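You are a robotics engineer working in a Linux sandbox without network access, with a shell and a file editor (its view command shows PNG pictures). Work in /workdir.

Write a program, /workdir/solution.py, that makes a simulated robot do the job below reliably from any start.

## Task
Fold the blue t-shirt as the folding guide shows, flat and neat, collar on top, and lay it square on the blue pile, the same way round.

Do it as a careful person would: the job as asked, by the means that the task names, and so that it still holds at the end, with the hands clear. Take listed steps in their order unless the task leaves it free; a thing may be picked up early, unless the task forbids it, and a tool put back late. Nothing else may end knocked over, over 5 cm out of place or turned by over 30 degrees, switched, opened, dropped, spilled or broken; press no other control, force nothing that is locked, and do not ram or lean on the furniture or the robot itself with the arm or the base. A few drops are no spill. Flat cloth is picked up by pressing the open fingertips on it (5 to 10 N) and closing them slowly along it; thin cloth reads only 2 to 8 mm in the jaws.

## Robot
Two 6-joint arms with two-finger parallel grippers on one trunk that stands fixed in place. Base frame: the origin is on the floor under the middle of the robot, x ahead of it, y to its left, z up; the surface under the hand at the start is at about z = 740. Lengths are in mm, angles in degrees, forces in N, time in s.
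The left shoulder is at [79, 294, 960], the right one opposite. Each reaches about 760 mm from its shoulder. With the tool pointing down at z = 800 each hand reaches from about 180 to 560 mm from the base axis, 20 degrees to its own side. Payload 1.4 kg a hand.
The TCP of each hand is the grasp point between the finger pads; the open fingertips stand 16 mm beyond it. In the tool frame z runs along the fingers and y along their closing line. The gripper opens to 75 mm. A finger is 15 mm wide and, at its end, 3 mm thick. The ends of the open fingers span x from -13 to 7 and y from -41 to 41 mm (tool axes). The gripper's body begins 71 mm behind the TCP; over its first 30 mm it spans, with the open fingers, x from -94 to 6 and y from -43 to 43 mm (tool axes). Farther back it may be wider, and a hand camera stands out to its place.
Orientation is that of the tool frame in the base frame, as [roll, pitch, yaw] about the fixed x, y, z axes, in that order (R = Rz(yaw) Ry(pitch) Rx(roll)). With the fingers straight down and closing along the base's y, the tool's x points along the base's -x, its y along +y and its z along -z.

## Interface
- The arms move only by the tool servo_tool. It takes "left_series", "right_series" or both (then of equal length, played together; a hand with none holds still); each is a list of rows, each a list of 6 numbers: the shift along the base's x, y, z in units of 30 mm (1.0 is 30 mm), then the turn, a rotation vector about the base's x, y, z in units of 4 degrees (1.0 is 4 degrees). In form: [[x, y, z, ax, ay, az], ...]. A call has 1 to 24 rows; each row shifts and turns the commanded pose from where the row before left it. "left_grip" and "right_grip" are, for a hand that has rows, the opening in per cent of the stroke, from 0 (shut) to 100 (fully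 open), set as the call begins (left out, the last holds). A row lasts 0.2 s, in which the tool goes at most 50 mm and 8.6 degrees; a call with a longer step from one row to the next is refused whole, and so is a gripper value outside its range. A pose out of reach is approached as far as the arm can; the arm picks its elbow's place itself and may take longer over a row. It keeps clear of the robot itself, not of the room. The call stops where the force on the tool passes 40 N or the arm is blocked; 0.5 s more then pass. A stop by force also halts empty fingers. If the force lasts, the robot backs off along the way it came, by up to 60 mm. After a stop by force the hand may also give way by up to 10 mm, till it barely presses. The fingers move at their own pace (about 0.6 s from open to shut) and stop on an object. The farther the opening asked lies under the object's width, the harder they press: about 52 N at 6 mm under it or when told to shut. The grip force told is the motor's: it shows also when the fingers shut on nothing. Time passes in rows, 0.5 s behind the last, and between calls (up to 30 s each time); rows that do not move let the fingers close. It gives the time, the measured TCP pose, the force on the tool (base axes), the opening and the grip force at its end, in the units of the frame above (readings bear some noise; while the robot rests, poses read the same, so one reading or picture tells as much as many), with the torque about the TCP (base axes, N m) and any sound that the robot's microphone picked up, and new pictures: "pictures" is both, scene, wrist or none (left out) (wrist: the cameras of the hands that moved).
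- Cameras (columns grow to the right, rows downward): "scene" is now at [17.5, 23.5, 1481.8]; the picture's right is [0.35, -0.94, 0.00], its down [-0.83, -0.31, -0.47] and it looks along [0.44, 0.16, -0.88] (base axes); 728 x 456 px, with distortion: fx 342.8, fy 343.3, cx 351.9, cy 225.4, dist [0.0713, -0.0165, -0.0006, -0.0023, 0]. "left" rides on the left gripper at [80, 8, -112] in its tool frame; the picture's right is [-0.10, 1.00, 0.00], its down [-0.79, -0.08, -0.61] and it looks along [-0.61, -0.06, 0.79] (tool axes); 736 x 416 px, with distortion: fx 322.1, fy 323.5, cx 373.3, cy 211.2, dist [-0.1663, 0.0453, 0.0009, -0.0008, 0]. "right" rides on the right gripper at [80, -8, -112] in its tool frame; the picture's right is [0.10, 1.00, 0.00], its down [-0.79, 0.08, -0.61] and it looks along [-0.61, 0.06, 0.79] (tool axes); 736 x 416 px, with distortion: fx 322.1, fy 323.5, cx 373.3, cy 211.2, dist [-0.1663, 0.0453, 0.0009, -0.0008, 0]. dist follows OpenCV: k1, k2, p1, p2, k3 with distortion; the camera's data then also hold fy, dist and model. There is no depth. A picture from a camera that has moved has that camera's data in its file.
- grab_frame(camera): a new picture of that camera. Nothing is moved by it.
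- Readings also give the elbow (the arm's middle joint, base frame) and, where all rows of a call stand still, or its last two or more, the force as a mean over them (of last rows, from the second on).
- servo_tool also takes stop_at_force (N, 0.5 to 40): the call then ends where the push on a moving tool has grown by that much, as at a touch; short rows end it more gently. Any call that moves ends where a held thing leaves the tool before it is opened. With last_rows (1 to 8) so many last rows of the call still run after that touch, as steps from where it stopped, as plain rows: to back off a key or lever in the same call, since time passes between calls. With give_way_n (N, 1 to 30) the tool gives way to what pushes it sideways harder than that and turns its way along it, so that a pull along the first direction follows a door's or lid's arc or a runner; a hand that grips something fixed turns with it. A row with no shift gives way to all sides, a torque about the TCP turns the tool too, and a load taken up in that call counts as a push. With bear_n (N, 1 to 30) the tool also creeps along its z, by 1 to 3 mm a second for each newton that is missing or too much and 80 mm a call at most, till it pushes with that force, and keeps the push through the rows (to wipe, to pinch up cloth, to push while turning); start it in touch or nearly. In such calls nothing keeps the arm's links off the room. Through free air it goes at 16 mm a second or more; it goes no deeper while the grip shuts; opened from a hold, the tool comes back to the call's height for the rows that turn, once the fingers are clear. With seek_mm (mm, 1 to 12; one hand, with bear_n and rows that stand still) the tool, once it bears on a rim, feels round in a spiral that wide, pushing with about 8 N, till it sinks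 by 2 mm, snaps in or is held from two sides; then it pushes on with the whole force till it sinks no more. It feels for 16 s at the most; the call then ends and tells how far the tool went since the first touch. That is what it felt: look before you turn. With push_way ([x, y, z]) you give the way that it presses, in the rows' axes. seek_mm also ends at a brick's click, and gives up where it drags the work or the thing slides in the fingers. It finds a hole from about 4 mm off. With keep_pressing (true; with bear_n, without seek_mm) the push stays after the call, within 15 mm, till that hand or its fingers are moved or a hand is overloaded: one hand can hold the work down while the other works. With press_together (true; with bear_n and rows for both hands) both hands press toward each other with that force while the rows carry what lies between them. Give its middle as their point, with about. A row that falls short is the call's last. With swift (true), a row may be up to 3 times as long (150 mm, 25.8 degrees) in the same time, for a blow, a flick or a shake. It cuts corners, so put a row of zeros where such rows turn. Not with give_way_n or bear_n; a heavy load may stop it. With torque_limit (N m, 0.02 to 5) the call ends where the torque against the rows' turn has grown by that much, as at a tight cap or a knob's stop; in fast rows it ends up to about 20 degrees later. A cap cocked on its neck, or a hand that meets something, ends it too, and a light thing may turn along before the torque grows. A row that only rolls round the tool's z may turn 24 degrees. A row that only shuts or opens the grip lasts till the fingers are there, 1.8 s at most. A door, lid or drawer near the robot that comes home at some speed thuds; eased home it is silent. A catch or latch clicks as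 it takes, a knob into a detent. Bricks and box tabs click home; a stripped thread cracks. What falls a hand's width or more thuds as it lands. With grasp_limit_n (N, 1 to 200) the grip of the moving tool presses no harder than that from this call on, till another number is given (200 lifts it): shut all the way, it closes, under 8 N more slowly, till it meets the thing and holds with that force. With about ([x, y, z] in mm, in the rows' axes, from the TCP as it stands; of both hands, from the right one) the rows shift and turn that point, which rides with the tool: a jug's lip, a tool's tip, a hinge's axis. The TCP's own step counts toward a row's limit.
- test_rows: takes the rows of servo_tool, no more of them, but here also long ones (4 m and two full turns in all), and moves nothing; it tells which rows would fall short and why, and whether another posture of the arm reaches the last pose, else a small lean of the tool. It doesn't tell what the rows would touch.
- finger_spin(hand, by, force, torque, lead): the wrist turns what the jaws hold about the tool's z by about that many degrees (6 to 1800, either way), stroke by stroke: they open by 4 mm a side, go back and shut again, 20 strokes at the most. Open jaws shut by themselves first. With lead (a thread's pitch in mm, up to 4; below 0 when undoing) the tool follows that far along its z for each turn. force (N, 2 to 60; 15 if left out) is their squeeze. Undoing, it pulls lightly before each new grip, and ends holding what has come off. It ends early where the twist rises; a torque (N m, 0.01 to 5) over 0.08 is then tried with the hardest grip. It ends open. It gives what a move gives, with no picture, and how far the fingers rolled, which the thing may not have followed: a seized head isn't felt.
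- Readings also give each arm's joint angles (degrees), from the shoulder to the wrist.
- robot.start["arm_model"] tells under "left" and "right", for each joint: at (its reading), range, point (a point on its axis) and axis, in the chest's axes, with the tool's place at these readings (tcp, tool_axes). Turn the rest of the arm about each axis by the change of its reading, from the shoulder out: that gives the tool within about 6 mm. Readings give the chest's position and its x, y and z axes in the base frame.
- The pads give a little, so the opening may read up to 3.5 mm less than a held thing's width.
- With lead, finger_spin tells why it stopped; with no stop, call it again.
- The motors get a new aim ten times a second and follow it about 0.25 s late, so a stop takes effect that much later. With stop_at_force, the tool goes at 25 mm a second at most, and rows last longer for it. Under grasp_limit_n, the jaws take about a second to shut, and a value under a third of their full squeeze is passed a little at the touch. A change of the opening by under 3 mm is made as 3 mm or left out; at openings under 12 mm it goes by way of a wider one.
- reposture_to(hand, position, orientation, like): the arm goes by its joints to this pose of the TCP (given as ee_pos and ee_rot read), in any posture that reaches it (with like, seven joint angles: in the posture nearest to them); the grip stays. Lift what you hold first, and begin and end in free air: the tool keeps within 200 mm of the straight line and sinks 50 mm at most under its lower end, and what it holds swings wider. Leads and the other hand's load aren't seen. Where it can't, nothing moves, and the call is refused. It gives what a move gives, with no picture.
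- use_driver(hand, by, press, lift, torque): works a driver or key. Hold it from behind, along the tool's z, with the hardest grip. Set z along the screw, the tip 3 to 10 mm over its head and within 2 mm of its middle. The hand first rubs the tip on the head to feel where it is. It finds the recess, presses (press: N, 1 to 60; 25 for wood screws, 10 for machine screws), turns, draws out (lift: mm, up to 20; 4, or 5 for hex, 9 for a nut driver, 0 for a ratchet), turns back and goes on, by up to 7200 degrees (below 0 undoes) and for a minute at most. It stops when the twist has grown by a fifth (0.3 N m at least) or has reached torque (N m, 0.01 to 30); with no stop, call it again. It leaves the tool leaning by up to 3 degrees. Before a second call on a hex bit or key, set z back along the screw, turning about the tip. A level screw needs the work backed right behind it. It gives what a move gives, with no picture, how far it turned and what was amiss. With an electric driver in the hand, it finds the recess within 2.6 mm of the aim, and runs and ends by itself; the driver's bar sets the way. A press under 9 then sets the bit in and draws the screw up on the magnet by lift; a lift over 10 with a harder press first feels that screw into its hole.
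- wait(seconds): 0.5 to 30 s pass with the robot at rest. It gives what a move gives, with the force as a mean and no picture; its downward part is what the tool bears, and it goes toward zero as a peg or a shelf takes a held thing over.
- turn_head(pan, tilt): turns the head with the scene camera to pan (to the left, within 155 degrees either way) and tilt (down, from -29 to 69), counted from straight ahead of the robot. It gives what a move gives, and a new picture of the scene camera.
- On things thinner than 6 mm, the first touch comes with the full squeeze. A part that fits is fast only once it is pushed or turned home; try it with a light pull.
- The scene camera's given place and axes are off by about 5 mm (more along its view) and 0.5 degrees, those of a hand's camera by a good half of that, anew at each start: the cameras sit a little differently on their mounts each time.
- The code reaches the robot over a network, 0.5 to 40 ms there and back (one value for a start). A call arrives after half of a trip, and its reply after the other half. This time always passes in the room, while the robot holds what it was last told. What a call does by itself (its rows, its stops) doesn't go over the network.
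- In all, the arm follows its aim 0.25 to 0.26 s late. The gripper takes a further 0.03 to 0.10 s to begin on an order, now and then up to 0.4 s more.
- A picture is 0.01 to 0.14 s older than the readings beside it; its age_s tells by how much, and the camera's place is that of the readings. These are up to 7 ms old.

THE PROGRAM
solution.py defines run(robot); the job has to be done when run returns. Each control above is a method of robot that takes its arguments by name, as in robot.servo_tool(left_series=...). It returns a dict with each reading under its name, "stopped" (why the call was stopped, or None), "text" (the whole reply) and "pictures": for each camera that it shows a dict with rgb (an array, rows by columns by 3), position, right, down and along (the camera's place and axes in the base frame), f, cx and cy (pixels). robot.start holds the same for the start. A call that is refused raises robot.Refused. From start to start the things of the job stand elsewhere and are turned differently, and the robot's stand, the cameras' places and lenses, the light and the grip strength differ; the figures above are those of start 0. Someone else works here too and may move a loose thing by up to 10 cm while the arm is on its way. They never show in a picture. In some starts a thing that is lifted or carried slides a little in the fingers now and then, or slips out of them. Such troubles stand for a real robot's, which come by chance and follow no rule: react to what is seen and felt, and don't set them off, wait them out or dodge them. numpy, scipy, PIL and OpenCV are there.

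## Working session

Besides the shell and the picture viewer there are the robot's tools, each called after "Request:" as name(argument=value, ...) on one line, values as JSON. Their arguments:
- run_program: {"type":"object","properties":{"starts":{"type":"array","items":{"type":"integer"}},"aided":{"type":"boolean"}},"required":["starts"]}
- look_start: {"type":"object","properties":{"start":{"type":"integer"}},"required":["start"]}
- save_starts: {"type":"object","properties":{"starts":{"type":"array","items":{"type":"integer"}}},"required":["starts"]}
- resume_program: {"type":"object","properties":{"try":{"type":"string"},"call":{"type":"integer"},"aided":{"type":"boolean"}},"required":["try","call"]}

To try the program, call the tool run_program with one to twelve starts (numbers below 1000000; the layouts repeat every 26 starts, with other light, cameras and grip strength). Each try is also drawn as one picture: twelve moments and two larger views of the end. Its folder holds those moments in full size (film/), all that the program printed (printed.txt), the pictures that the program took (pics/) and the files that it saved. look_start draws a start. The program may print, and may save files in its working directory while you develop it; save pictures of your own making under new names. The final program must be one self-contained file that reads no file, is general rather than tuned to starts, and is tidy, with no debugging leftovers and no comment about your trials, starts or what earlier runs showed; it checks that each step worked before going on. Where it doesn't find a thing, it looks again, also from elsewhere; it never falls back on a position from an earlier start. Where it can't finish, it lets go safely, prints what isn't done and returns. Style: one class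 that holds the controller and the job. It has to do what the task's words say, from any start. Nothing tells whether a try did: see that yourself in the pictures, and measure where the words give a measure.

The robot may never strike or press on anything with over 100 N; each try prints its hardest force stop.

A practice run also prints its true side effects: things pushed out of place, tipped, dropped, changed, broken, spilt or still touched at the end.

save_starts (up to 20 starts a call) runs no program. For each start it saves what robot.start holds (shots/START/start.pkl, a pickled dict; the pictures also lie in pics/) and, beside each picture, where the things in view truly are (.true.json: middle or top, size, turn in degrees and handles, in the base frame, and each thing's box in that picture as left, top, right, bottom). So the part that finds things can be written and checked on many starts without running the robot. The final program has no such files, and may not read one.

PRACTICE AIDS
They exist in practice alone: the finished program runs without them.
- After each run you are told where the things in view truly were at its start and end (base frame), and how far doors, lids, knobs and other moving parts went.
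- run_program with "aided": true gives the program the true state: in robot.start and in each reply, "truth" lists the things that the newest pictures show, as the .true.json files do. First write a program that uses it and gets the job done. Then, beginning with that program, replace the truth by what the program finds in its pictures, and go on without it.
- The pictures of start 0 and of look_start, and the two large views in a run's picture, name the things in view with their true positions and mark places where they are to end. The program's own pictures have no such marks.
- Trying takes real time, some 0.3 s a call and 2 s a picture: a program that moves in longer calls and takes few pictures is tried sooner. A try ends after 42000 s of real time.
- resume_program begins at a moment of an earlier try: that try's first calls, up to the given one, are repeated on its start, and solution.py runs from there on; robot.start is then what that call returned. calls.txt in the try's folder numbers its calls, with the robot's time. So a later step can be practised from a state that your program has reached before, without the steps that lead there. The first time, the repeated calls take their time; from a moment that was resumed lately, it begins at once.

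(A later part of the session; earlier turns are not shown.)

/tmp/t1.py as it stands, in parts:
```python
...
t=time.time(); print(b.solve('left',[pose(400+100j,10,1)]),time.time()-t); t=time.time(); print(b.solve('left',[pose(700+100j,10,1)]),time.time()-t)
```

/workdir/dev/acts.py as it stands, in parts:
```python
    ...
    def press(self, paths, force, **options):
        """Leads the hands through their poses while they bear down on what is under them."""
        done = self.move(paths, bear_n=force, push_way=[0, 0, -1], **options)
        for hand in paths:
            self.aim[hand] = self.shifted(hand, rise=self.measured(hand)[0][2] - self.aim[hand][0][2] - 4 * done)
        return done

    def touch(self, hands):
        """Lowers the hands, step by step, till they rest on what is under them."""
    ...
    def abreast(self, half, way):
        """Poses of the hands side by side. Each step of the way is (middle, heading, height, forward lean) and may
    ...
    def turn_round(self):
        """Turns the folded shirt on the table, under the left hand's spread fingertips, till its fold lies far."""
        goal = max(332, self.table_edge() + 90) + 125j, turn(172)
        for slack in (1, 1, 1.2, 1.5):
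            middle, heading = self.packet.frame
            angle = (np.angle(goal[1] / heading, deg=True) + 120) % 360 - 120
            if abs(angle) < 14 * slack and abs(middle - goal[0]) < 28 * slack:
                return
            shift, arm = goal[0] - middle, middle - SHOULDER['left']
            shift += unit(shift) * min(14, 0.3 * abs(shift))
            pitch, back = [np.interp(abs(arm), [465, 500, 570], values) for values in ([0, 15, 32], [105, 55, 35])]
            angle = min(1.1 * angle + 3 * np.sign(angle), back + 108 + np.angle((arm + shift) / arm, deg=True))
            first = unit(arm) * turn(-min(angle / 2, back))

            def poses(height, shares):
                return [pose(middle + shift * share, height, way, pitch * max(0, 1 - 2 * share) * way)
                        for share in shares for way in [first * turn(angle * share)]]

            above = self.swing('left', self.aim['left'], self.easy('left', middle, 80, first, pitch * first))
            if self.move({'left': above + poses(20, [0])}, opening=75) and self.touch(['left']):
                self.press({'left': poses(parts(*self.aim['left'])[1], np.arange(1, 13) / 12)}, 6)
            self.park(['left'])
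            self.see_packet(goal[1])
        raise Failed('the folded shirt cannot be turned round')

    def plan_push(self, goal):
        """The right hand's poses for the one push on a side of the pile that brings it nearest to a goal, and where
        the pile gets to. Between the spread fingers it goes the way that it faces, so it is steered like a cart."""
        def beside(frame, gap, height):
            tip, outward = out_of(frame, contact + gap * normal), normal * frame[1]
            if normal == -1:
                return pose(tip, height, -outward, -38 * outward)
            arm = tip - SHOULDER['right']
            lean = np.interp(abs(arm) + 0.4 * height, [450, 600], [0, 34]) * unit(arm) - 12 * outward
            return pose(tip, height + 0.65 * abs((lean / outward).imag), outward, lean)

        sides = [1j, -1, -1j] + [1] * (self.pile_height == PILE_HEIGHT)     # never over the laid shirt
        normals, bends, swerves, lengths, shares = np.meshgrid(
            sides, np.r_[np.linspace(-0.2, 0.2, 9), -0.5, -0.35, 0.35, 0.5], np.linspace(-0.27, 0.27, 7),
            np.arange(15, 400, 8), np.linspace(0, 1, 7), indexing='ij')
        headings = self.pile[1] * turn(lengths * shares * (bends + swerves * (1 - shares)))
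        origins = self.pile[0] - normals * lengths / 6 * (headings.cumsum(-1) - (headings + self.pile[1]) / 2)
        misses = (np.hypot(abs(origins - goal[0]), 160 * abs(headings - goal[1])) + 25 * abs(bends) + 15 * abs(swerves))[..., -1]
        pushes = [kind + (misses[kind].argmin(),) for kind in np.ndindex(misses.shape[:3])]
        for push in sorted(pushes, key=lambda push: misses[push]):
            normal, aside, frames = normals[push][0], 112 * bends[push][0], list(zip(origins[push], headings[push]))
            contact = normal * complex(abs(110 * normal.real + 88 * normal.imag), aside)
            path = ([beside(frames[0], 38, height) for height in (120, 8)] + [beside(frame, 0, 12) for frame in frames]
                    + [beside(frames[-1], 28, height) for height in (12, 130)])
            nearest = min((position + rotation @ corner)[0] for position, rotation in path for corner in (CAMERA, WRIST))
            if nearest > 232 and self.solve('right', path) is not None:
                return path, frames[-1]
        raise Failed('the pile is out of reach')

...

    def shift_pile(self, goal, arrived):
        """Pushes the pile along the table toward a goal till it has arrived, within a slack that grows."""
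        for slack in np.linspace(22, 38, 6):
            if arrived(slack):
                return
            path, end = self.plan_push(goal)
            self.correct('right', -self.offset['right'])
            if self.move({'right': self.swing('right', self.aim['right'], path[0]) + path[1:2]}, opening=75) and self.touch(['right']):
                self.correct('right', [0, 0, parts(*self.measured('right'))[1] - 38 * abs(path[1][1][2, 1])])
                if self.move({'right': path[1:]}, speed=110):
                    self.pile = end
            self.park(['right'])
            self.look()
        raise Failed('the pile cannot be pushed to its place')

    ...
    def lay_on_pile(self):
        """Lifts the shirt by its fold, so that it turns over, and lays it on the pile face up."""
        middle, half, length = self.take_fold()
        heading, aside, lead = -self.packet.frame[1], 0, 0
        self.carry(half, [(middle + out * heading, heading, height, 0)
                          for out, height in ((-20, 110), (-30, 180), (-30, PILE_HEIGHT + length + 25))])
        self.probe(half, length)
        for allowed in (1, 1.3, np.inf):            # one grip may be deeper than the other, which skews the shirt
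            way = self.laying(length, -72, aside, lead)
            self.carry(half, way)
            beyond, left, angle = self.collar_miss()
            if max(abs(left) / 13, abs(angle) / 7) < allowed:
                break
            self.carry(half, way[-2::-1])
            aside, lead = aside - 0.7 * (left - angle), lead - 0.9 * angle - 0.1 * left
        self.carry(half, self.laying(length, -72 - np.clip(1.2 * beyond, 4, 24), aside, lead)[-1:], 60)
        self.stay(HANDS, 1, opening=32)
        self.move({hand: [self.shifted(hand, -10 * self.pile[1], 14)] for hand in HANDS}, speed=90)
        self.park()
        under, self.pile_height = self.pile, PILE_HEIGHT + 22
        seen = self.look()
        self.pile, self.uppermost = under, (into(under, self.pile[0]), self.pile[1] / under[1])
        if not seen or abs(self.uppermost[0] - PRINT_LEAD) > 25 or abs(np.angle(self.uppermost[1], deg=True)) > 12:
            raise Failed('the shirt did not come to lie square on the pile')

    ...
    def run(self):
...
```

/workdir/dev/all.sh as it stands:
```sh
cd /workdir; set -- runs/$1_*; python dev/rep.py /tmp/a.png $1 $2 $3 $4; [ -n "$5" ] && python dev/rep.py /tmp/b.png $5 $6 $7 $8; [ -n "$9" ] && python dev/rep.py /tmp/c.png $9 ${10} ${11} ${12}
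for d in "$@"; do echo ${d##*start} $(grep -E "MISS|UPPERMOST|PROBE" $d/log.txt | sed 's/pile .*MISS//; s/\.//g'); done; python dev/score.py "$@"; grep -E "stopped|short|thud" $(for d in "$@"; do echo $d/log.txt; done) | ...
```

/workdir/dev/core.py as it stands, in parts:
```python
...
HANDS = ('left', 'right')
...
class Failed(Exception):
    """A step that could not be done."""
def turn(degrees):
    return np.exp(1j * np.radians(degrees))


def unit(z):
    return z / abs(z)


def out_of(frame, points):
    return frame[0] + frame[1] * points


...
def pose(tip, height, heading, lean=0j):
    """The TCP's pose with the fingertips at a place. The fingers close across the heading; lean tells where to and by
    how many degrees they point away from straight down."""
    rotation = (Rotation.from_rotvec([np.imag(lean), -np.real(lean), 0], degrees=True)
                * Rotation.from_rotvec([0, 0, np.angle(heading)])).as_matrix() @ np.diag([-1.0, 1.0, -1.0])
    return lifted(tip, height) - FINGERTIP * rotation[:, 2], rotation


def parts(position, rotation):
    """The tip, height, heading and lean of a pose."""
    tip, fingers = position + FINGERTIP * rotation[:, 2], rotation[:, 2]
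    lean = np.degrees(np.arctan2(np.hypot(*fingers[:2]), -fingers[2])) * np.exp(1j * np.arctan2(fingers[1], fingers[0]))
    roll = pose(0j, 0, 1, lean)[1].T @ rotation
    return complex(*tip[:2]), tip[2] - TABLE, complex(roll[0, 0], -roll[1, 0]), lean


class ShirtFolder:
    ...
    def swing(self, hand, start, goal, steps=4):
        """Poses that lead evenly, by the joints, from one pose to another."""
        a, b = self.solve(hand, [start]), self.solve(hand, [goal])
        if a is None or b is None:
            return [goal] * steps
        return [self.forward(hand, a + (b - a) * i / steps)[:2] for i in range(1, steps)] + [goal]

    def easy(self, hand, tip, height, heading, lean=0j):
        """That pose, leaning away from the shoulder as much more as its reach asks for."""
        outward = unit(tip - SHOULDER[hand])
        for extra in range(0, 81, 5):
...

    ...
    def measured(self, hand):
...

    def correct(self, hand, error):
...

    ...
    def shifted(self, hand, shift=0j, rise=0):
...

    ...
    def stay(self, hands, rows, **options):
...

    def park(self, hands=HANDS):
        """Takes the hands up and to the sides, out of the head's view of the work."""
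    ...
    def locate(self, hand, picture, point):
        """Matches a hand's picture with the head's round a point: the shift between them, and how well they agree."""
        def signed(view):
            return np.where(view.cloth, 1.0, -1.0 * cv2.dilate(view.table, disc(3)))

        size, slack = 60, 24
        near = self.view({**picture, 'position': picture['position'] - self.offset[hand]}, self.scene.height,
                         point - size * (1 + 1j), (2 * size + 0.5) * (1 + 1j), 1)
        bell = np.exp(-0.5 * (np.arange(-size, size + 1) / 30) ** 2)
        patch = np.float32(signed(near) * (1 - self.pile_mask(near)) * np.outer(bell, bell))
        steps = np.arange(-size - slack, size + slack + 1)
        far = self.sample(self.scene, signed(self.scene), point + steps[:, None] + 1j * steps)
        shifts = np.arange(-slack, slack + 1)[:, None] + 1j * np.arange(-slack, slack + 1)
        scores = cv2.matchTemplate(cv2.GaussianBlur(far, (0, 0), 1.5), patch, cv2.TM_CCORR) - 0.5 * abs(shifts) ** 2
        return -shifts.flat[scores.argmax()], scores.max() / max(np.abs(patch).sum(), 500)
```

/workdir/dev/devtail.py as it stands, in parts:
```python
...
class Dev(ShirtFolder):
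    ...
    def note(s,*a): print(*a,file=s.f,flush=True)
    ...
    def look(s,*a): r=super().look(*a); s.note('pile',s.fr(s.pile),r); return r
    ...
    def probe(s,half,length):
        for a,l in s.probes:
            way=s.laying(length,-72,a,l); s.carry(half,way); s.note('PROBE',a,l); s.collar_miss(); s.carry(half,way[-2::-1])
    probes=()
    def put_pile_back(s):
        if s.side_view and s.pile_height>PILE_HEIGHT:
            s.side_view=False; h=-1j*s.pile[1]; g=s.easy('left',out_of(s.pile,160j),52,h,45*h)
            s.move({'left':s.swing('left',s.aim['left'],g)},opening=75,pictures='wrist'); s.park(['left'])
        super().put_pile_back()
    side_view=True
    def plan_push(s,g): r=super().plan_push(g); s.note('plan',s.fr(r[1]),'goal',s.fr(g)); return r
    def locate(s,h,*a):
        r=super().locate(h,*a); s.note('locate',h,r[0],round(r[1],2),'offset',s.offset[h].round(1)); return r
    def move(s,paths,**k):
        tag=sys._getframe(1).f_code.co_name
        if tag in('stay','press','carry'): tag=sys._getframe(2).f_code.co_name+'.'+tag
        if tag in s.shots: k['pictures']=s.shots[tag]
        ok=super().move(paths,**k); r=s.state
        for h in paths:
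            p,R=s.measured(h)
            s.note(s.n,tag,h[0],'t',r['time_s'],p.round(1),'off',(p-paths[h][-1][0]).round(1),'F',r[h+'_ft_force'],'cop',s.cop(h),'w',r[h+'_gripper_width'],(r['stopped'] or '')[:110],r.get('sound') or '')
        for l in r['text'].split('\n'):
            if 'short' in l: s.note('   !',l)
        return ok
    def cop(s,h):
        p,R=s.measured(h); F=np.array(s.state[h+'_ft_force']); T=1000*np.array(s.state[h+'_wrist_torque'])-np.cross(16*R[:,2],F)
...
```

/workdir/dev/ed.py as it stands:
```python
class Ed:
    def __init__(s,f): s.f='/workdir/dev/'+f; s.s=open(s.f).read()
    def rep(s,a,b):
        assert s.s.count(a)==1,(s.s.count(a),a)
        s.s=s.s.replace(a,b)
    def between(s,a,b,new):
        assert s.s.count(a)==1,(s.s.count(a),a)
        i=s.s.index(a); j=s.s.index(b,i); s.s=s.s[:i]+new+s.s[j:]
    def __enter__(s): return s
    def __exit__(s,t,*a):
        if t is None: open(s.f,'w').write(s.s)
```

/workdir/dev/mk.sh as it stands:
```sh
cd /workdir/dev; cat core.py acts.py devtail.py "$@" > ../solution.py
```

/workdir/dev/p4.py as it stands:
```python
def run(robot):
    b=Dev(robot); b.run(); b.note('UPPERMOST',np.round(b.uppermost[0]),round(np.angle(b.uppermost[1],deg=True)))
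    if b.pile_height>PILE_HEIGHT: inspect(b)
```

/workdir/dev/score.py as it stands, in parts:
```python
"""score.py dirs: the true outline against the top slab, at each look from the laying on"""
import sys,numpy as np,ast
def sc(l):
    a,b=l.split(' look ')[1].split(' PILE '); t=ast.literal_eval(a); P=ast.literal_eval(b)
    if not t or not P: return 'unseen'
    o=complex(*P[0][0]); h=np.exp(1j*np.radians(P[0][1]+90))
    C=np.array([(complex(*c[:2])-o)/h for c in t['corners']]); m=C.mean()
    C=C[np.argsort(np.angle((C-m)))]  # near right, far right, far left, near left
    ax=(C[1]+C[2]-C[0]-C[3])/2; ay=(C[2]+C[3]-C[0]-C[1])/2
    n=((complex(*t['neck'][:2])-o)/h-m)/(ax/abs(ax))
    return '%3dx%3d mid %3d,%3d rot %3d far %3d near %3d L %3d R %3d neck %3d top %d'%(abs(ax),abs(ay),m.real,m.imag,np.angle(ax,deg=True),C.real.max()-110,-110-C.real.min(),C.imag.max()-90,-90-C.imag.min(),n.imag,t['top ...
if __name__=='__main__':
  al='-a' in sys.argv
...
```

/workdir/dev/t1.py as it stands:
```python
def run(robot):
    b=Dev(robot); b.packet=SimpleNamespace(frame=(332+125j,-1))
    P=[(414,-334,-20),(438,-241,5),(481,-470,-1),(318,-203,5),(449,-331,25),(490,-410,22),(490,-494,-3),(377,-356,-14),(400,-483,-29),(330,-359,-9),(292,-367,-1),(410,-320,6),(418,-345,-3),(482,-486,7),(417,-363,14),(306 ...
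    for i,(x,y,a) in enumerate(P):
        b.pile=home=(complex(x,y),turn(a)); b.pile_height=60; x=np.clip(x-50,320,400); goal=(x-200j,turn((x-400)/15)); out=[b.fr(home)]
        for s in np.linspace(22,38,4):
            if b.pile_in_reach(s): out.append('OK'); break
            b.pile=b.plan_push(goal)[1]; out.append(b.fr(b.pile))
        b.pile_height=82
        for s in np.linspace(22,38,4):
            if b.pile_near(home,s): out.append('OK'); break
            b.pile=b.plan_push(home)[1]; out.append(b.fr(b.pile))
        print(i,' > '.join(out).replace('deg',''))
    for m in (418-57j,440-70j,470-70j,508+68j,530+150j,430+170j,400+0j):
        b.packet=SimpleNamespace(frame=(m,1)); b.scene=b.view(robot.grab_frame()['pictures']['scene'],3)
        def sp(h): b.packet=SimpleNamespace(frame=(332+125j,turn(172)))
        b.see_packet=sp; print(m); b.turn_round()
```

```bash
cd /workdir/dev; python - <<'E'
from ed import Ed
with Ed('score.py') as e:
    e.between("    return '%3dx%3d mid","if __name__","""    far=max(C.real.max(),((complex(*t['neck'][:2])-o)/h).real+9)-114.5; near=-114.5-C.real.min(); L=C.imag.max()-94.5; R=-94.5-C.imag.min(); ln=abs(ax)/2+n.real+9
    bad=max(abs(far),abs(near),abs(L),abs(R),abs(ln-225),abs(abs(ay)-185),abs(n.imag))
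    return '%3dx%3d y %3d rot %3d far %3d near %3d L %3d R %3d neck %3d worst %2d top %d'%(ln,abs(ay),m.imag,np.angle(ax,deg=True),far,near,L,R,n.imag,bad,t['top_z'])
""")
with Ed('core.py') as e:
    e.rep("size, slack = 60, 24","size, slack = 60, 45")
    e.rep("- 0.5 * abs(shifts) ** 2","- 0.3 * abs(shifts) ** 2")
with Ed('acts.py') as e:
    e.rep("""                self.press({'left': poses(parts(*self.aim['left'])[1], np.arange(1, 13) / 12)}, 6)""",
"""                shares = np.r_[np.arange(1, 13) / 12, 0.93]         # the way back untwists the layers
                self.press({'left': poses(parts(*self.aim['left'])[1], shares)}, 6)""")
    e.rep("pose(middle + shift * share, height, way,","pose(middle + shift * min(1, share / 0.93), height, way,")
    e.rep("def plan_push(self, goal):","def plan_push(self, goal, gap):")
    e.rep("def beside(frame, gap, height):\n            tip, outward = out_of(frame, contact + gap * normal)","def beside(frame, away, height):\n            tip, outward = out_of(frame, contact + away * normal)")
    e.rep("beside(frames[0], 38, height)","beside(frames[0], gap, height)")
    e.between("        for slack in np.linspace(22, 38, 6):","        raise Failed('the pile cannot be pushed","""        stops = 0
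        for slack in np.linspace(22, 38, 6):
            if arrived(slack):
                return
            if stops == 2:
                break
            path, end = self.plan_push(goal, 54 + 20 * stops)
            if self.push(path):
                self.pile = end
            else:
                stops += 1
            self.park(['right'])
            self.look()
""")
    e.rep("""    def shift_pile(self""","""    def push(self, path):
        \"\"\"Feels for the table beside the pile and pushes its lowest shirt. Tells whether the hand got to the end.\"\"\"
        self.correct('right', -self.offset['right'])
        if not (self.move({'right': self.swing('right', self.aim['right'], path[0])}, opening=75)
                and self.move({'right': path[1:2]}, speed=110) and self.touch(['right'])):
            return False
        felt = parts(*self.measured('right'))[1] - 38 * abs(path[1][1][2, 1])
        if felt > 17:
            return False
        self.correct('right', [0, 0, felt])
        return self.move({'right': path[1:]}, speed=110)

    def shift_pile(self""")
    e.rep("np.clip(1.2 * beyond, 4, 24)","np.clip(1.2 * beyond - 3, 2, 22)")
    e.rep("self.shifted(hand, -10 * self.pile[1], 14)","self.shifted(hand, -np.clip(self.pile[0].real - 305, 0, 10) * self.pile[1], 14)")
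    e.rep("        self.probe(half, length)\n","")
with Ed('devtail.py') as e:
    e.rep("def plan_push(s,g): r=super().plan_push(g)","def plan_push(s,g,gap): r=super().plan_push(g,gap)")
    e.rep("    side_view=True\n","""    side_view=True
    def push(s,p): r=super().push(p); s.note('FELT',s.offset['right'].round(1),r); return r
    def pat(s):
        for x in (-85,-40):
            P=s.abreast(62,[(out_of(s.pile,x),s.pile[1],h,10) for h in (140,84)])
            if s.move({h:s.swing(h,s.aim[h],P[h][0])+P[h][1:] for h in HANDS},opening=40) and s.touch(HANDS): s.stay(HANDS,8)
            s.move({h:P[h][:1] for h in HANDS})
        s.park(); s.note('PATTED'); s.look()
""")
    e.rep("            s.side_view=False;","            if s.start%3==0: s.pat()\n            s.side_view=False;")
E
sed -n '/^def sc/,/__main__/p' score.py | tail -5; sed -i 's/plan_push(goal)/plan_push(goal,54)/; s/plan_push(home)/plan_push(home,54)/' t1.py; sh mk.sh t1.py; cd /tmp && python /workdir/dev/fake.py 24 2>&1 | head -27; cd /workdir;  grep -h -A1 -E "touch r" runs/06*/log.txt | grep -B1 "shift_pile r" | grep touch | sed 's/.*\[\(.*\)\] off.*/\1/' | awk '{printf "%d ", $3}'
```

```text
    n=((complex(*t['neck'][:2])-o)/h-m)/(ax/abs(ax))
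    far=max(C.real.max(),((complex(*t['neck'][:2])-o)/h).real+9)-114.5; near=-114.5-C.real.min(); L=C.imag.max()-94.5; R=-94.5-C.imag.min(); ln=abs(ax)/2+n.real+9
    bad=max(abs(far),abs(near),abs(L),abs(R),abs(ln-225),abs(abs(ay)-185),abs(n.imag))
    return '%3dx%3d y %3d rot %3d far %3d near %3d L %3d R %3d neck %3d worst %2d top %d'%(ln,abs(ay),m.imag,np.angle(ax,deg=True),far,near,L,R,n.imag,bad,t['top_z'])
if __name__=='__main__':
0 414,-334 -20 > 415,-200 7 > OK > 414,-334 -20 > OK
1 438,-241 5 > 433,-194 5 > OK > 438,-241 5 > OK
2 481,-470 -1 > 423,-190 -1 > OK > 481,-470 -1 > OK
3 318,-203 5 > OK > OK
4 449,-331 25 > 399,-198 4 > OK > 449,-331 25 > OK
5 490,-410 22 > 409,-196 -1 > OK > 490,-410 22 > OK
6 490,-494 -3 > 429,-183 -3 > OK > 490,-494 -3 > OK
7 377,-356 -14 > 372,-190 3 > OK > 377,-356 -14 > OK
8 400,-483 -29 > 398,-178 2 > OK > 400,-483 -29 > OK
9 330,-359 -9 > 324,-200 -1 > OK > 330,-359 -9 > OK
10 292,-367 -1 > 314,-201 -9 > OK > 292,-367 -1 > OK
11 410,-320 6 > 391,-194 -0 > OK > 410,-320 6 > OK
12 418,-345 -3 > 398,-195 5 > OK > 418,-345 -3 > OK
13 482,-486 7 > 402,-202 7 > OK > 482,-486 7 > OK
14 417,-363 14 > 379,-201 -3 > OK > 417,-363 14 > OK
15 306,-451 -3 > 319,-196 -3 > OK > 306,-451 -3 > OK
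16 330,-466 9 > 319,-195 -5 > OK > 330,-465 9 > OK
17 330,-279 6 > 325,-200 -6 > OK > 330,-279 6 > OK
18 479,-363 2 > 433,-186 11 > OK > 479,-363 2 > OK
19 329,-523 -29 > 334,-221 18 > 329,-182 -2 > OK > 326,-523 -19 > OK
20 303,-322 13 > 307,-195 -6 > OK > 303,-322 13 > OK
21 416,-446 -8 > 373,-196 5 > OK > 416,-445 -8 > OK
22 465,-432 -35 > 457,-187 16 > OK > 465,-432 -35 > OK
23 374,-425 25 > 330,-202 -10 > OK > 374,-425 25 > OK
24 338,-425 -8 > 329,-195 -8 > OK > 338,-425 -8 > OK
25 317,-274 5 > 317,-203 -6 > OK > 317,-274 5 > OK
(418-57j)
753 760 766 757 769 764 758 763 762 761 758 755 755 755 762 755 757 758 758 755 759 752 760 756 756 759 757 769 756 766 758 761 756 761 757 760 764 757 767 759 761 755 755 756 758 758 757 759 758 755 759 751 754 756 756 757 761 759 758 764 759 761 767 759 759 758 759 759 759 762 757 762 762 756 758 755 758 757 758 758 756 794 753 758 753 763 762 761 757 758 759 754 760 
```

```bash
cd /workdir/dev; python - <<'E'
from ed import Ed
with Ed('acts.py') as e:
    e.between("            pitch, back = [np.interp","            self.park(['left'])","""            pitch, windup = [np.interp(abs(arm), [465, 500, 570], values) for values in ([0, 15, 32], [105, 55, 35])]
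            angle = min(1.07 * angle + np.copysign(13, angle), windup + 108 + np.angle((arm + shift) / arm, deg=True))
            first = unit(arm) * turn(-min(angle / 2, windup))

            def stage(height, share, back=0):
                way = first * turn(angle * share - back)
                return pose(middle + shift * share, height, way, pitch * max(0, 1 - 2 * share) * way)

            above = self.swing('left', self.aim['left'], self.easy('left', middle, 80, first, pitch * first))
            if self.move({'left': above + [stage(20, 0)]}, opening=75) and self.touch(['left']):
                level = parts(*self.aim['left'])[1]
                untwist = stage(level, 1, np.copysign(13, angle))       # the upper layers run ahead of the lower ones
                self.press({'left': [stage(level, share) for share in np.arange(1, 13) / 12] + [untwist]}, 6)
""")
E
sed -n '/def turn_round/,/def plan_push/p' acts.py; cat > fin.sh <<'E'
cd /workdir/dev; (cat core.py acts.py; printf '\n\ndef run(robot):\n    ShirtFolder(robot).run()\n') > ../solution.py
E
sh mk.sh t1.py; cd /tmp && python /workdir/dev/fake.py 24 2>&1 | tail -5;  sh /workdir/dev/mk.sh p4.py; tail -3 /workdir/dev/core.py | cat -A | cut -c1-50
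```

```text
    def turn_round(self):
        """Turns the folded shirt on the table, under the left hand's spread fingertips, till its fold lies far."""
        goal = max(332, self.table_edge() + 90) + 125j, turn(172)
        for slack in (1, 1, 1.2, 1.5):
            middle, heading = self.packet.frame
            angle = (np.angle(goal[1] / heading, deg=True) + 120) % 360 - 120
            if abs(angle) < 14 * slack and abs(middle - goal[0]) < 28 * slack:
                return
            shift, arm = goal[0] - middle, middle - SHOULDER['left']
            shift += unit(shift) * min(14, 0.3 * abs(shift))
            pitch, windup = [np.interp(abs(arm), [465, 500, 570], values) for values in ([0, 15, 32], [105, 55, 35])]
            angle = min(1.07 * angle + np.copysign(13, angle), windup + 108 + np.angle((arm + shift) / arm, deg=True))
            first = unit(arm) * turn(-min(angle / 2, windup))

            def stage(height, share, back=0):
                way = first * turn(angle * share - back)
                return pose(middle + shift * share, height, way, pitch * max(0, 1 - 2 * share) * way)

            above = self.swing('left', self.aim['left'], self.easy('left', middle, 80, first, pitch * first))
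            if self.move({'left': above + [stage(20, 0)]}, opening=75) and self.touch(['left']):
                level = parts(*self.aim['left'])[1]
                untwist = stage(level, 1, np.copysign(13, angle))       # the upper layers run ahead of the lower ones
                self.press({'left': [stage(level, share) for share in np.arange(1, 13) / 12] + [untwist]}, 6)
            self.park(['left'])
            self.see_packet(goal[1])
        raise Failed('the folded shirt cannot be turned round')

    def plan_push(self, goal, gap):
(508+68j)
(530+150j)
(430+170j)
(400+0j)
time 121.90000000000012
        scores = cv2.matchTemplate(cv2.GaussianBlu
        return -shifts.flat[scores.argmax()], scor
$
```

Request:
run_program(starts=[780,781,782,783,784,785,786,787,788,789,790,791], aided=true)

```text
start 780: the program ran to its end; ended at 260 s after 170 calls; force stops 0; side effects: none; picture: runs/070_start780/film.png
truly, at the start (base frame, mm): blue t-shirt middle [562.0, 113.0, 742.0], its own corners (two of the hem, then the upper outer ends) [[316.0, -31.0, 742.0], [347.0, 300.0, 742.0], [699.0, 354.0, 743.0], [653.0, -148.0, 743.0]], the middle of its top edge [764.0, 95.0, 742.0], 100% lying open; folded blue t-shirt middle [414.0, -334.0, 792.0], turned -110.0 degrees; folded blue t-shirt middle [413.0, -345.0, 771.0], turned -109.0 degrees; folded blue t-shirt middle [420.0, -339.0, 750.0], turned -112.0 degrees
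truly, at the end (base frame, mm): blue t-shirt middle [409.0, -327.0, 815.0], its own corners (two of the hem, then the upper outer ends) [[527.0, -329.0, 808.0], [450.0, -397.0, 808.0], [451.0, -318.0, 823.0], [438.0, -392.0, 814.0]], the middle of its top edge [522.0, -374.0, 803.0], 30% lying open; folded blue t-shirt middle [417.0, -328.0, 792.0], turned -112.0 degrees; folded blue t-shirt middle [417.0, -336.0, 771.0], turned -112.0 degrees; folded blue t-shirt middle [423.0, -335.0, 750.0], turned -111.0 degrees

start 781: the program ran to its end; ended at 212 s after 142 calls; force stops 0; side effects: none; picture: runs/070_start781/film.png
truly, at the start (base frame, mm): blue t-shirt middle [520.0, 118.0, 742.0], its own corners (two of the hem, then the upper outer ends) [[339.0, -103.0, 742.0], [253.0, 218.0, 742.0], [565.0, 391.0, 743.0], [696.0, -96.0, 743.0]], the middle of its top edge [715.0, 170.0, 742.0], 100% lying open; folded blue t-shirt middle [438.0, -241.0, 792.0], turned -85.0 degrees; folded blue t-shirt middle [444.0, -244.0, 771.0], turned -84.0 degrees; folded blue t-shirt middle [450.0, -240.0, 750.0], turned -87.0 degrees
truly, at the end (base frame, mm): blue t-shirt middle [427.0, -251.0, 818.0], its own corners (two of the hem, then the upper outer ends) [[524.0, -212.0, 810.0], [501.0, -282.0, 808.0], [462.0, -198.0, 822.0], [436.0, -285.0, 829.0]], the middle of its top edge [551.0, -262.0, 804.0], 27% lying open; folded blue t-shirt middle [442.0, -242.0, 792.0], turned -85.0 degrees; folded blue t-shirt middle [449.0, -244.0, 771.0], turned -84.0 degrees; folded blue t-shirt middle [455.0, -243.0, 750.0], turned -86.0 degrees

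start 782: the program ran to its end; ended at 284 s after 182 calls; force stops 0; side effects: none; picture: runs/070_start782/film.png
truly, at the start (base frame, mm): blue t-shirt middle [412.0, -55.0, 742.0], its own corners (two of the hem, then the upper outer ends) [[192.0, -237.0, 742.0], [169.0, 95.0, 742.0], [509.0, 204.0, 743.0], [543.0, -299.0, 743.0]], the middle of its top edge [614.0, -42.0, 742.0], 100% lying open; folded blue t-shirt middle [481.0, -470.0, 792.0], turned -91.0 degrees; folded blue t-shirt middle [484.0, -478.0, 771.0], turned -90.0 degrees; folded blue t-shirt middle [490.0, -474.0, 750.0], turned -93.0 degrees
truly, at the end (base frame, mm): blue t-shirt middle [462.0, -472.0, 816.0], its own corners (two of the hem, then the upper outer ends) [[551.0, -431.0, 804.0], [539.0, -508.0, 808.0], [505.0, -411.0, 825.0], [512.0, -524.0, 822.0]], the middle of its top edge [583.0, -475.0, 804.0], 29% lying open; folded blue t-shirt middle [480.0, -469.0, 792.0], turned -84.0 degrees; folded blue t-shirt middle [486.0, -469.0, 771.0], turned -83.0 degrees; folded blue t-shirt middle [502.0, -471.0, 750.0], turned -86.0 degrees

start 783: the program ran to its end; ended at 214 s after 155 calls; force stops 0; side effects: none; picture: runs/070_start783/film.png
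truly, at the start (base frame, mm): blue t-shirt middle [442.0, 167.0, 742.0], its own corners (two of the hem, then the upper outer ends) [[234.0, -28.0, 742.0], [191.0, 302.0, 742.0], [523.0, 432.0, 743.0], [589.0, -68.0, 743.0]], the middle of its top edge [643.0, 193.0, 742.0], 100% lying open; folded blue t-shirt middle [318.0, -203.0, 792.0], turned -85.0 degrees; folded blue t-shirt middle [324.0, -205.0, 771.0], turned -84.0 degrees; folded blue t-shirt middle [329.0, -201.0, 750.0], turned -86.0 degrees
truly, at the end (base frame, mm): blue t-shirt middle [299.0, -199.0, 817.0], its own corners (two of the hem, then the upper outer ends) [[386.0, -153.0, 810.0], [377.0, -230.0, 809.0], [323.0, -171.0, 815.0], [354.0, -246.0, 821.0]], the middle of its top edge [414.0, -181.0, 804.0], 28% lying open; folded blue t-shirt middle [318.0, -203.0, 792.0], turned -85.0 degrees; folded blue t-shirt middle [324.0, -205.0, 771.0], turned -84.0 degrees; folded blue t-shirt middle [329.0, -201.0, 750.0], turned -86.0 degrees

start 784: the program ran to its end; ended at 240 s after 160 calls; force stops 0; side effects: none; picture: runs/070_start784/film.png
truly, at the start (base frame, mm): blue t-shirt middle [510.0, 69.0, 742.0], its own corners (two of the hem, then the upper outer ends) [[289.0, -112.0, 742.0], [268.0, 220.0, 742.0], [608.0, 328.0, 743.0], [639.0, -176.0, 743.0]], the middle of its top edge [712.0, 81.0, 742.0], 100% lying open; folded blue t-shirt middle [449.0, -331.0, 792.0], turned -65.0 degrees; folded blue t-shirt middle [455.0, -340.0, 771.0], turned -64.0 degrees; folded blue t-shirt middle [458.0, -331.0, 750.0], turned -67.0 degrees
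truly, at the end (base frame, mm): blue t-shirt middle [448.0, -331.0, 815.0], its own corners (two of the hem, then the upper outer ends) [[522.0, -243.0, 807.0], [537.0, -318.0, 813.0], [465.0, -272.0, 819.0], [519.0, -326.0, 813.0]], the middle of its top edge [556.0, -286.0, 800.0], 29% lying open; folded blue t-shirt middle [448.0, -329.0, 792.0], turned -63.0 degrees; folded blue t-shirt middle [453.0, -336.0, 771.0], turned -62.0 degrees; folded blue t-shirt middle [455.0, -332.0, 750.0], turned -62.0 degrees

start 785: the program ran to its end; ended at 250 s after 168 calls; force stops 0; side effects: none; picture: runs/070_start785/film.png
truly, at the start (base frame, mm): blue t-shirt middle [442.0, -58.0, 742.0], its own corners (two of the hem, then the upper outer ends) [[219.0, -236.0, 742.0], [202.0, 96.0, 742.0], [543.0, 199.0, 743.0], [567.0, -301.0, 756.0]], the middle of its top edge [644.0, -48.0, 742.0], 100% lying open; folded blue t-shirt middle [490.0, -410.0, 792.0], turned -68.0 degrees; folded blue t-shirt middle [496.0, -417.0, 771.0], turned -67.0 degrees; folded blue t-shirt middle [499.0, -407.0, 750.0], turned -70.0 degrees
truly, at the end (base frame, mm): blue t-shirt middle [469.0, -424.0, 817.0], its own corners (two of the hem, then the upper outer ends) [[532.0, -357.0, 807.0], [541.0, -441.0, 807.0], [494.0, -364.0, 821.0], [511.0, -455.0, 824.0]], the middle of its top edge [591.0, -386.0, 804.0], 29% lying open; folded blue t-shirt middle [485.0, -418.0, 792.0], turned -69.0 degrees; folded blue t-shirt middle [494.0, -416.0, 771.0], turned -68.0 degrees; folded blue t-shirt middle [499.0, -414.0, 750.0], turned -70.0 degrees

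start 786: the program ran to its end; ended at 269 s after 174 calls; force stops 0; side effects: none; picture: runs/070_start786/film.png
truly, at the start (base frame, mm): blue t-shirt middle [492.0, -24.0, 742.0], its own corners (two of the hem, then the upper outer ends) [[278.0, -213.0, 742.0], [245.0, 119.0, 742.0], [582.0, 238.0, 743.0], [631.0, -264.0, 743.0]], the middle of its top edge [694.0, -4.0, 742.0], 100% lying open; folded blue t-shirt middle [490.0, -494.0, 792.0], turned -93.0 degrees
truly, at the end (base frame, mm): blue t-shirt middle [334.0, 126.0, 752.0], its own corners (two of the hem, then the upper outer ends) [[244.0, 133.0, 744.0], [252.0, 104.0, 756.0], [319.0, 175.0, 753.0], [325.0, 63.0, 753.0]], the middle of its top edge [214.0, 138.0, 742.0], 27% lying open; folded blue t-shirt middle [491.0, -499.0, 792.0], turned -89.0 degrees; folded blue t-shirt middle [496.0, -504.0, 771.0], turned -89.0 degrees; folded blue t-shirt middle [512.0, -469.0, 750.0], turned -81.0 degrees
The job is not finished: the pile cannot be pushed to its place

start 787: the program ran to its end; ended at 225 s after 142 calls; force stops 0; side effects: none; picture: runs/070_start787/film.png
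truly, at the start (base frame, mm): blue t-shirt middle [429.0, 80.0, 742.0], its own corners (two of the hem, then the upper outer ends) [[204.0, -97.0, 742.0], [190.0, 236.0, 742.0], [532.0, 337.0, 743.0], [554.0, -168.0, 743.0]], the middle of its top edge [631.0, 88.0, 742.0], 100% lying open; folded blue t-shirt middle [376.0, -356.0, 792.0], turned -104.0 degrees; folded blue t-shirt middle [377.0, -366.0, 771.0], turned -103.0 degrees; folded blue t-shirt middle [384.0, -359.0, 750.0], turned -105.0 degrees
truly, at the end (base frame, mm): blue t-shirt middle [353.0, -350.0, 815.0], its own corners (two of the hem, then the upper outer ends) [[441.0, -348.0, 812.0], [424.0, -420.0, 807.0], [416.0, -297.0, 824.0], [379.0, -417.0, 814.0]], the middle of its top edge [475.0, -376.0, 804.0], 29% lying open; folded blue t-shirt middle [374.0, -358.0, 792.0], turned -106.0 degrees; folded blue t-shirt middle [376.0, -366.0, 771.0], turned -104.0 degrees; folded blue t-shirt middle [381.0, -365.0, 750.0], turned -104.0 degrees

start 788: the program ran to its end; ended at 247 s after 153 calls; force stops 0; side effects: none; picture: runs/070_start788/film.png
truly, at the start (base frame, mm): blue t-shirt middle [425.0, 12.0, 742.0], its own corners (two of the hem, then the upper outer ends) [[172.0, -121.0, 742.0], [219.0, 209.0, 742.0], [573.0, 245.0, 743.0], [503.0, -254.0, 743.0]], the middle of its top edge [625.0, -17.0, 742.0], 100% lying open; folded blue t-shirt middle [400.0, -483.0, 792.0], turned -119.0 degrees; folded blue t-shirt middle [398.0, -487.0, 771.0], turned -118.0 degrees; folded blue t-shirt middle [405.0, -483.0, 750.0], turned -120.0 degrees
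truly, at the end (base frame, mm): blue t-shirt middle [369.0, -466.0, 817.0], its own corners (two of the hem, then the upper outer ends) [[468.0, -467.0, 817.0], [418.0, -554.0, 806.0], [433.0, -455.0, 816.0], [361.0, -535.0, 816.0]], the middle of its top edge [474.0, -527.0, 804.0], 29% lying open; folded blue t-shirt middle [384.0, -482.0, 792.0], turned -123.0 degrees; folded blue t-shirt middle [383.0, -484.0, 771.0], turned -122.0 degrees; folded blue t-shirt middle [388.0, -484.0, 750.0], turned -121.0 degrees

start 789: the program ran to its end; ended at 302 s after 191 calls; force stops 0; side effects: none; picture: runs/070_start789/film.png
truly, at the start (base frame, mm): blue t-shirt middle [496.0, -63.0, 742.0], its own corners (two of the hem, then the upper outer ends) [[271.0, -238.0, 742.0], [258.0, 94.0, 742.0], [600.0, 194.0, 743.0], [620.0, -311.0, 743.0]], the middle of its top edge [698.0, -55.0, 742.0], 100% lying open; folded blue t-shirt middle [330.0, -359.0, 792.0], turned -99.0 degrees; folded blue t-shirt middle [332.0, -368.0, 771.0], turned -98.0 degrees; folded blue t-shirt middle [338.0, -365.0, 750.0], turned -100.0 degrees
truly, at the end (base frame, mm): blue t-shirt middle [327.0, -348.0, 817.0], its own corners (two of the hem, then the upper outer ends) [[435.0, -293.0, 807.0], [383.0, -382.0, 812.0], [384.0, -352.0, 824.0], [376.0, -395.0, 816.0]], the middle of its top edge [444.0, -382.0, 804.0], 30% lying open; folded blue t-shirt middle [332.0, -357.0, 792.0], turned -100.0 degrees; folded blue t-shirt middle [335.0, -366.0, 771.0], turned -99.0 degrees; folded blue t-shirt middle [340.0, -364.0, 750.0], turned -99.0 degrees

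start 790: the program ran to its end; ended at 231 s after 148 calls; force stops 0; side effects: none; picture: runs/070_start790/film.png
truly, at the start (base frame, mm): blue t-shirt middle [424.0, 65.0, 742.0], its own corners (two of the hem, then the upper outer ends) [[218.0, -132.0, 742.0], [172.0, 198.0, 742.0], [503.0, 331.0, 743.0], [571.0, -168.0, 743.0]], the middle of its top edge [625.0, 93.0, 742.0], 100% lying open; folded blue t-shirt middle [292.0, -367.0, 792.0], turned -91.0 degrees; folded blue t-shirt middle [296.0, -374.0, 771.0], turned -89.0 degrees; folded blue t-shirt middle [301.0, -370.0, 750.0], turned -92.0 degrees
truly, at the end (base frame, mm): blue t-shirt middle [282.0, -358.0, 816.0], its own corners (two of the hem, then the upper outer ends) [[397.0, -321.0, 812.0], [373.0, -436.0, 806.0], [325.0, -310.0, 819.0], [303.0, -427.0, 817.0]], the middle of its top edge [388.0, -358.0, 813.0], 25% lying open; folded blue t-shirt middle [294.0, -358.0, 792.0], turned -96.0 degrees; folded blue t-shirt middle [297.0, -368.0, 771.0], turned -95.0 degrees; folded blue t-shirt middle [302.0, -367.0, 750.0], turned -95.0 degrees

start 791: the program ran to its end; ended at 227 s after 145 calls; force stops 0; side effects: none; picture: runs/070_start791/film.png
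truly, at the start (base frame, mm): blue t-shirt middle [480.0, 39.0, 742.0], its own corners (two of the hem, then the upper outer ends) [[244.0, -123.0, 742.0], [252.0, 210.0, 742.0], [600.0, 289.0, 743.0], [589.0, -216.0, 743.0]], the middle of its top edge [682.0, 34.0, 742.0], 100% lying open; folded blue t-shirt middle [410.0, -320.0, 792.0], turned -84.0 degrees; folded blue t-shirt middle [416.0, -321.0, 771.0], turned -83.0 degrees; folded blue t-shirt middle [421.0, -316.0, 750.0], turned -85.0 degrees
truly, at the end (base frame, mm): blue t-shirt middle [390.0, -322.0, 817.0], its own corners (two of the hem, then the upper outer ends) [[478.0, -294.0, 811.0], [450.0, -373.0, 807.0], [439.0, -286.0, 820.0], [450.0, -361.0, 806.0]], the middle of its top edge [512.0, -316.0, 804.0], 29% lying open; folded blue t-shirt middle [407.0, -326.0, 792.0], turned -87.0 degrees; folded blue t-shirt middle [413.0, -328.0, 771.0], turned -86.0 degrees; folded blue t-shirt middle [418.0, -325.0, 750.0], turned -85.0 degrees
```

```bash
cd /workdir; bash dev/all.sh 070; for s in 780 783 789; do python dev/score.py -a runs/070_start$s; done;  sed -n '/STAGE shift_pile/,$p' runs/070_start786/log.txt | grep -vE "park|touch" | sed "s/{'centre.*PILE/PILE/" | cut -c1-200 | head -50
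```

```text
780 [22 29 2] [24 -6 -5] UPPERMOST (29-2j) -7
781 [ 20 -11 -3] UPPERMOST (22-21j) -6
782 [20 -8 -2] UPPERMOST (14-11j) -5
783 [17 10 1] UPPERMOST (12+5j) -2
784 [ 17 -14 -13] [21 -0 -7] UPPERMOST (33-11j) -2
785 [22 -2 1] UPPERMOST (26-13j) -5
786 UPPERMOST 0j 0
787 [22 6 5] UPPERMOST (13-1j) 0
788 [15 8 2] UPPERMOST (15+5j) 4
789 [16 18 5] [15 2 0] UPPERMOST (34-9j) -7
790 [10 0 3] UPPERMOST (4-1j) 0
791 [20 34 13] [16 2 1] UPPERMOST (25+2j) -3
070_start780 169 224x188 y  -3 rot  -4 far   9 near  -4 L  -1 R  14 neck   8 worst 14 top 835
070_start781 141 unseen
070_start782 181 222x182 y  -5 rot  -3 far  -3 near   2 L  -5 R  10 neck  -4 worst 10 top 837
070_start783 152 222x172 y   9 rot   1 far  -7 near   8 L   5 R -16 neck   1 worst 16 top 838
070_start784 159 218x183 y  -3 rot   1 far  10 near -19 L   3 R   6 neck  -9 worst 19 top 838
070_start785 167 227x177 y  -3 rot  -2 far   4 near  -3 L  -5 R   2 neck   0 worst  7 top 839
070_start786 not laid
070_start787 141 223x174 y   6 rot   1 far  -3 near   2 L   5 R -13 neck   0 worst 13 top 838
070_start788 152 219x172 y   0 rot   0 far  -5 near   2 L  -2 R  -4 neck  10 worst 12 top 839
070_start789 190 219x186 y   4 rot  -3 far   9 near -17 L   6 R   8 neck  -3 worst 17 top 844
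070_start790 147 203x165 y   0 rot   0 far -12 near -12 L  -8 R  -7 neck  10 worst 21 top 843
070_start791 144 220x185 y   7 rot  -3 far   0 near  -1 L   9 R   5 neck   3 worst  9 top 844
t780/log.txt:   ! left hand out of reach, approached as far as the arm can: row 1 (row 1: the arm can't take that pose from this posture; short by 0.0 mm and 3.0 degrees)
t782/log.txt:   ! left hand out of reach, approached as far as the arm can: row 1 (row 1: the arm would meet the robot's body; short by 4.0 mm and 0.0 degrees)
t783/log.txt:   ! left hand out of reach, approached as far as the arm can: row 1 (row 1: the arm would meet the robot's body; short by 3.0 mm and 0.0 degrees)
t783/log.txt:   ! left hand out of reach, approached as far as the arm can: row 1 (row 1: the arm would meet the robot's body; short by 3.0 mm and 0.0 degrees)
t783/log.txt:   ! left hand out of reach, approached as far as the arm can: row 1 (row 1: the arm would meet the robot's body; short by 3.0 mm and 0.0 degrees)
t783/log.txt:   ! left hand out of reach, approached as far as the arm can: row 1 (row 1: the arm would meet the robot's body; short by 3.0 mm and 0.0 degrees)
t783/log.txt:   ! left hand out of reach, approached as far as the arm can: row 1 (row 1: the arm would meet the robot's body; short by 3.0 mm and 0.0 degrees)
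t783/log.txt:   ! left hand out of reach, approached as far as the arm can: row 1 (row 1: the arm would meet the robot's body; short by 3.0 mm and 0.0 degrees)
t784/log.txt:   ! left hand out of reach, approached as far as the arm can: row 2 (row 2: the arm can't take that pose from this posture; short by 4.0 mm and 0.0 degrees)
t788/log.txt:   ! right hand out of reach, approached as far as the arm can: row 2 (row 2: the arm would meet the robot's body; short by 12.0 mm and 0.0 degrees)
t788/log.txt:   ! right hand out of reach, approached as far as the arm can: row 1 (row 1: the arm would meet the robot's body; short by 15.0 mm and 0.0 degrees)
t788/log.txt:   ! right hand out of reach, approached as far as the arm can: row 1 (row 1: the arm would meet the robot's body; short by 35.0 mm and 0.0 degrees)
070_start780 130 207x188 y  12 rot   1 far  17 near -29 L  15 R -12 neck  13 worst 29 top 844
070_start780 133 209x191 y   0 rot  -3 far  22 near -27 L   3 R   8 neck   9 worst 27 top 843
070_start780 138 unseen
070_start780 159 unseen
070_start780 169 224x188 y  -3 rot  -4 far   9 near  -4 L  -1 R  14 neck   8 worst 14 top 835
070_start783 119 203x169 y   5 rot   0 far   6 near -31 L  -2 R -14 neck   7 worst 31 top 844
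070_start783 124 219x168 y   6 rot   0 far  -6 near   3 L  -1 R -16 neck   5 worst 16 top 839
070_start783 152 222x172 y   9 rot   1 far  -7 near   8 L   5 R -16 neck   1 worst 16 top 838
070_start789 156 200x184 y   8 rot   1 far  13 near -41 L  12 R  -9 neck   0 worst 41 top 845
070_start789 159 199x189 y   2 rot  -1 far  14 near -37 L   5 R   5 neck  -3 worst 37 top 843
070_start789 164 218x182 y   2 rot  -4 far   8 near -18 L   0 R   7 neck   0 worst 18 top 844
070_start789 181 219x185 y   4 rot  -2 far   9 near -17 L   6 R   7 neck  -4 worst 17 top 844
070_start789 190 219x186 y   4 rot  -3 far   9 near -17 L   6 R   8 neck  -3 worst 17 top 844
STAGE shift_pile call 106 real 1730
plan 427,-187 -2deg goal 400,-200 0deg
107 push r t 148.2 [ 482.  -633.8  892.4] off [-2.4  2.   0.9] F [-4.6, 3.3, -1.4] cop - w 75.0  
108 push r t 149.9 [ 486.6 -636.6  776.2] off [0.2 0.9 1. ] F [-3.2, 3.0, 0.2] cop - w 75.0  
114 push r t 159.9 [ 424.  -305.3  885.6] off [-0.2  1.  -0.1] F [-0.2, -0.1, -1.8] cop - w 75.0  
FELT [0.  0.  2.7] True
116 look PILE []
pile 475,-196 -20deg True
plan 465,-233 -12deg goal 400,-200 0deg
117 push r t 167.2 [498.9 -54.3 887. ] off [0.3 0.7 1.5] F [-4.7, -3.5, -1.3] cop - w 75.0  
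118 push r t 168.9 [501.6 -54.  771.2] off [ 0.6 -0.3  1.6] F [-4.6, -4.9, 0.6] cop - w 75.0  
123 push r t 176.0 [ 466.  -113.8  890.6] off [ 0.5 -0.3 -1. ] F [-0.8, -0.6, -1.4] cop - w 75.0  
FELT [0.  0.  0.9] True
125 look PILE []
pile 457,-236 -18deg True
plan 465,-198 -5deg goal 400,-200 0deg
126 push r t 183.6 [ 449.3 -388.9  877.1] off [ 0.1 -2.   1.4] F [-2.3, 1.1, 0.3] cop - w 75.0  
127 push r t 185.3 [ 447.6 -389.3  765.5] off [-1.6 -2.4  1.8] F [-0.3, -0.2, 1.2] cop - w 75.0  
132 push r t 192.6 [ 492.1 -323.4  889.7] off [-0.3 -2.9 -1.3] F [3.4, -0.9, -0.2] cop - w 75.0  
FELT [0.  0.  2.4] True
134 look PILE []
pile 470,-193 -5deg True
plan 469,-208 -5deg goal 400,-200 0deg
135 push r t 200.3 [478.7 -51.5 890. ] off [-0.2  0.5  4. ] F [-3.4, -2.6, -0.4] cop - w 75.0  
136 push r t 202.1 [481.6 -52.  771.5] off [ 0.3 -1.5  2.5] F [-0.7, 1.4, 0.7] cop - w 75.0  
141 push r t 209.1 [475.4 -94.1 894. ] off [-0.6 -2.2 -0.3] F [-0.2, 0.4, -0.2] cop - w 75.0  
FELT [0.  0.  1.7] True
143 look PILE []
pile 466,-216 -8deg True
plan 468,-201 -8deg goal 400,-200 0deg
144 push r t 216.7 [ 441.9 -363.3  878.5] off [-2.9 -3.2  2.8] F [1.0, -0.5, -0.5] cop - w 75.0  
145 push r t 218.4 [ 443.2 -364.8  765.5] off [-1.6 -4.7  1.8] F [-0.4, 1.0, 2.0] cop - w 75.0  
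150 push r t 225.5 [ 450.4 -321.8  884.1] off [-0.4 -2.3 -1.5] F [-1.3, -0.4, -1.2] cop - w 75.0  
FELT [0.  0.  2.6] True
152 look PILE []
pile 469,-202 -12deg True
plan 466,-216 -12deg goal 400,-200 0deg
153 push r t 233.2 [492.8 -63.7 886.3] off [-0.8 -1.2  0.1] F [-4.1, -2.2, -1.3] cop - w 75.0  
154 push r t 235.0 [494.9 -65.5 772.6] off [-1.1 -4.3  3. ] F [-1.3, -0.6, 0.8] cop - w 75.0  
160 push r t 242.8 [ 485.8 -104.9  892.4] off [-0.6 -3.1 -2. ] F [-2.3, -1.9, -0.4] cop - w 75.0  
FELT [0.  0.  0.8] True
162 look PILE []
pile 464,-222 -15deg True
STAGE shift_pile call 163 real 1935
plan 487,-498 -1deg goal 495,-496 -2deg
164 push r t 252.1 [492.4 -85.1 888.5] off [ 0.9 -2.1  3.7] F [-3.8, -3.5, -1.4] cop - w 75.0  
165 push r t 253.9 [493.6 -83.6 770.5] off [-0.4 -1.9  2.3] F [-5.8, -3.1, 0.7] cop - w 75.0  
172 push r t 264.8 [ 480.5 -379.4  889.8] off [-0.4 -0.8 -0.4] F [-1.4, 1.3, -1.0] cop - w 75.0  
FELT [0.  0.  1.1] True
174 look PILE [([491.0, -499.0], -89.0), ([496.0, -504.0], -89.0), ([512.0, -469.0], -81.0)]
```

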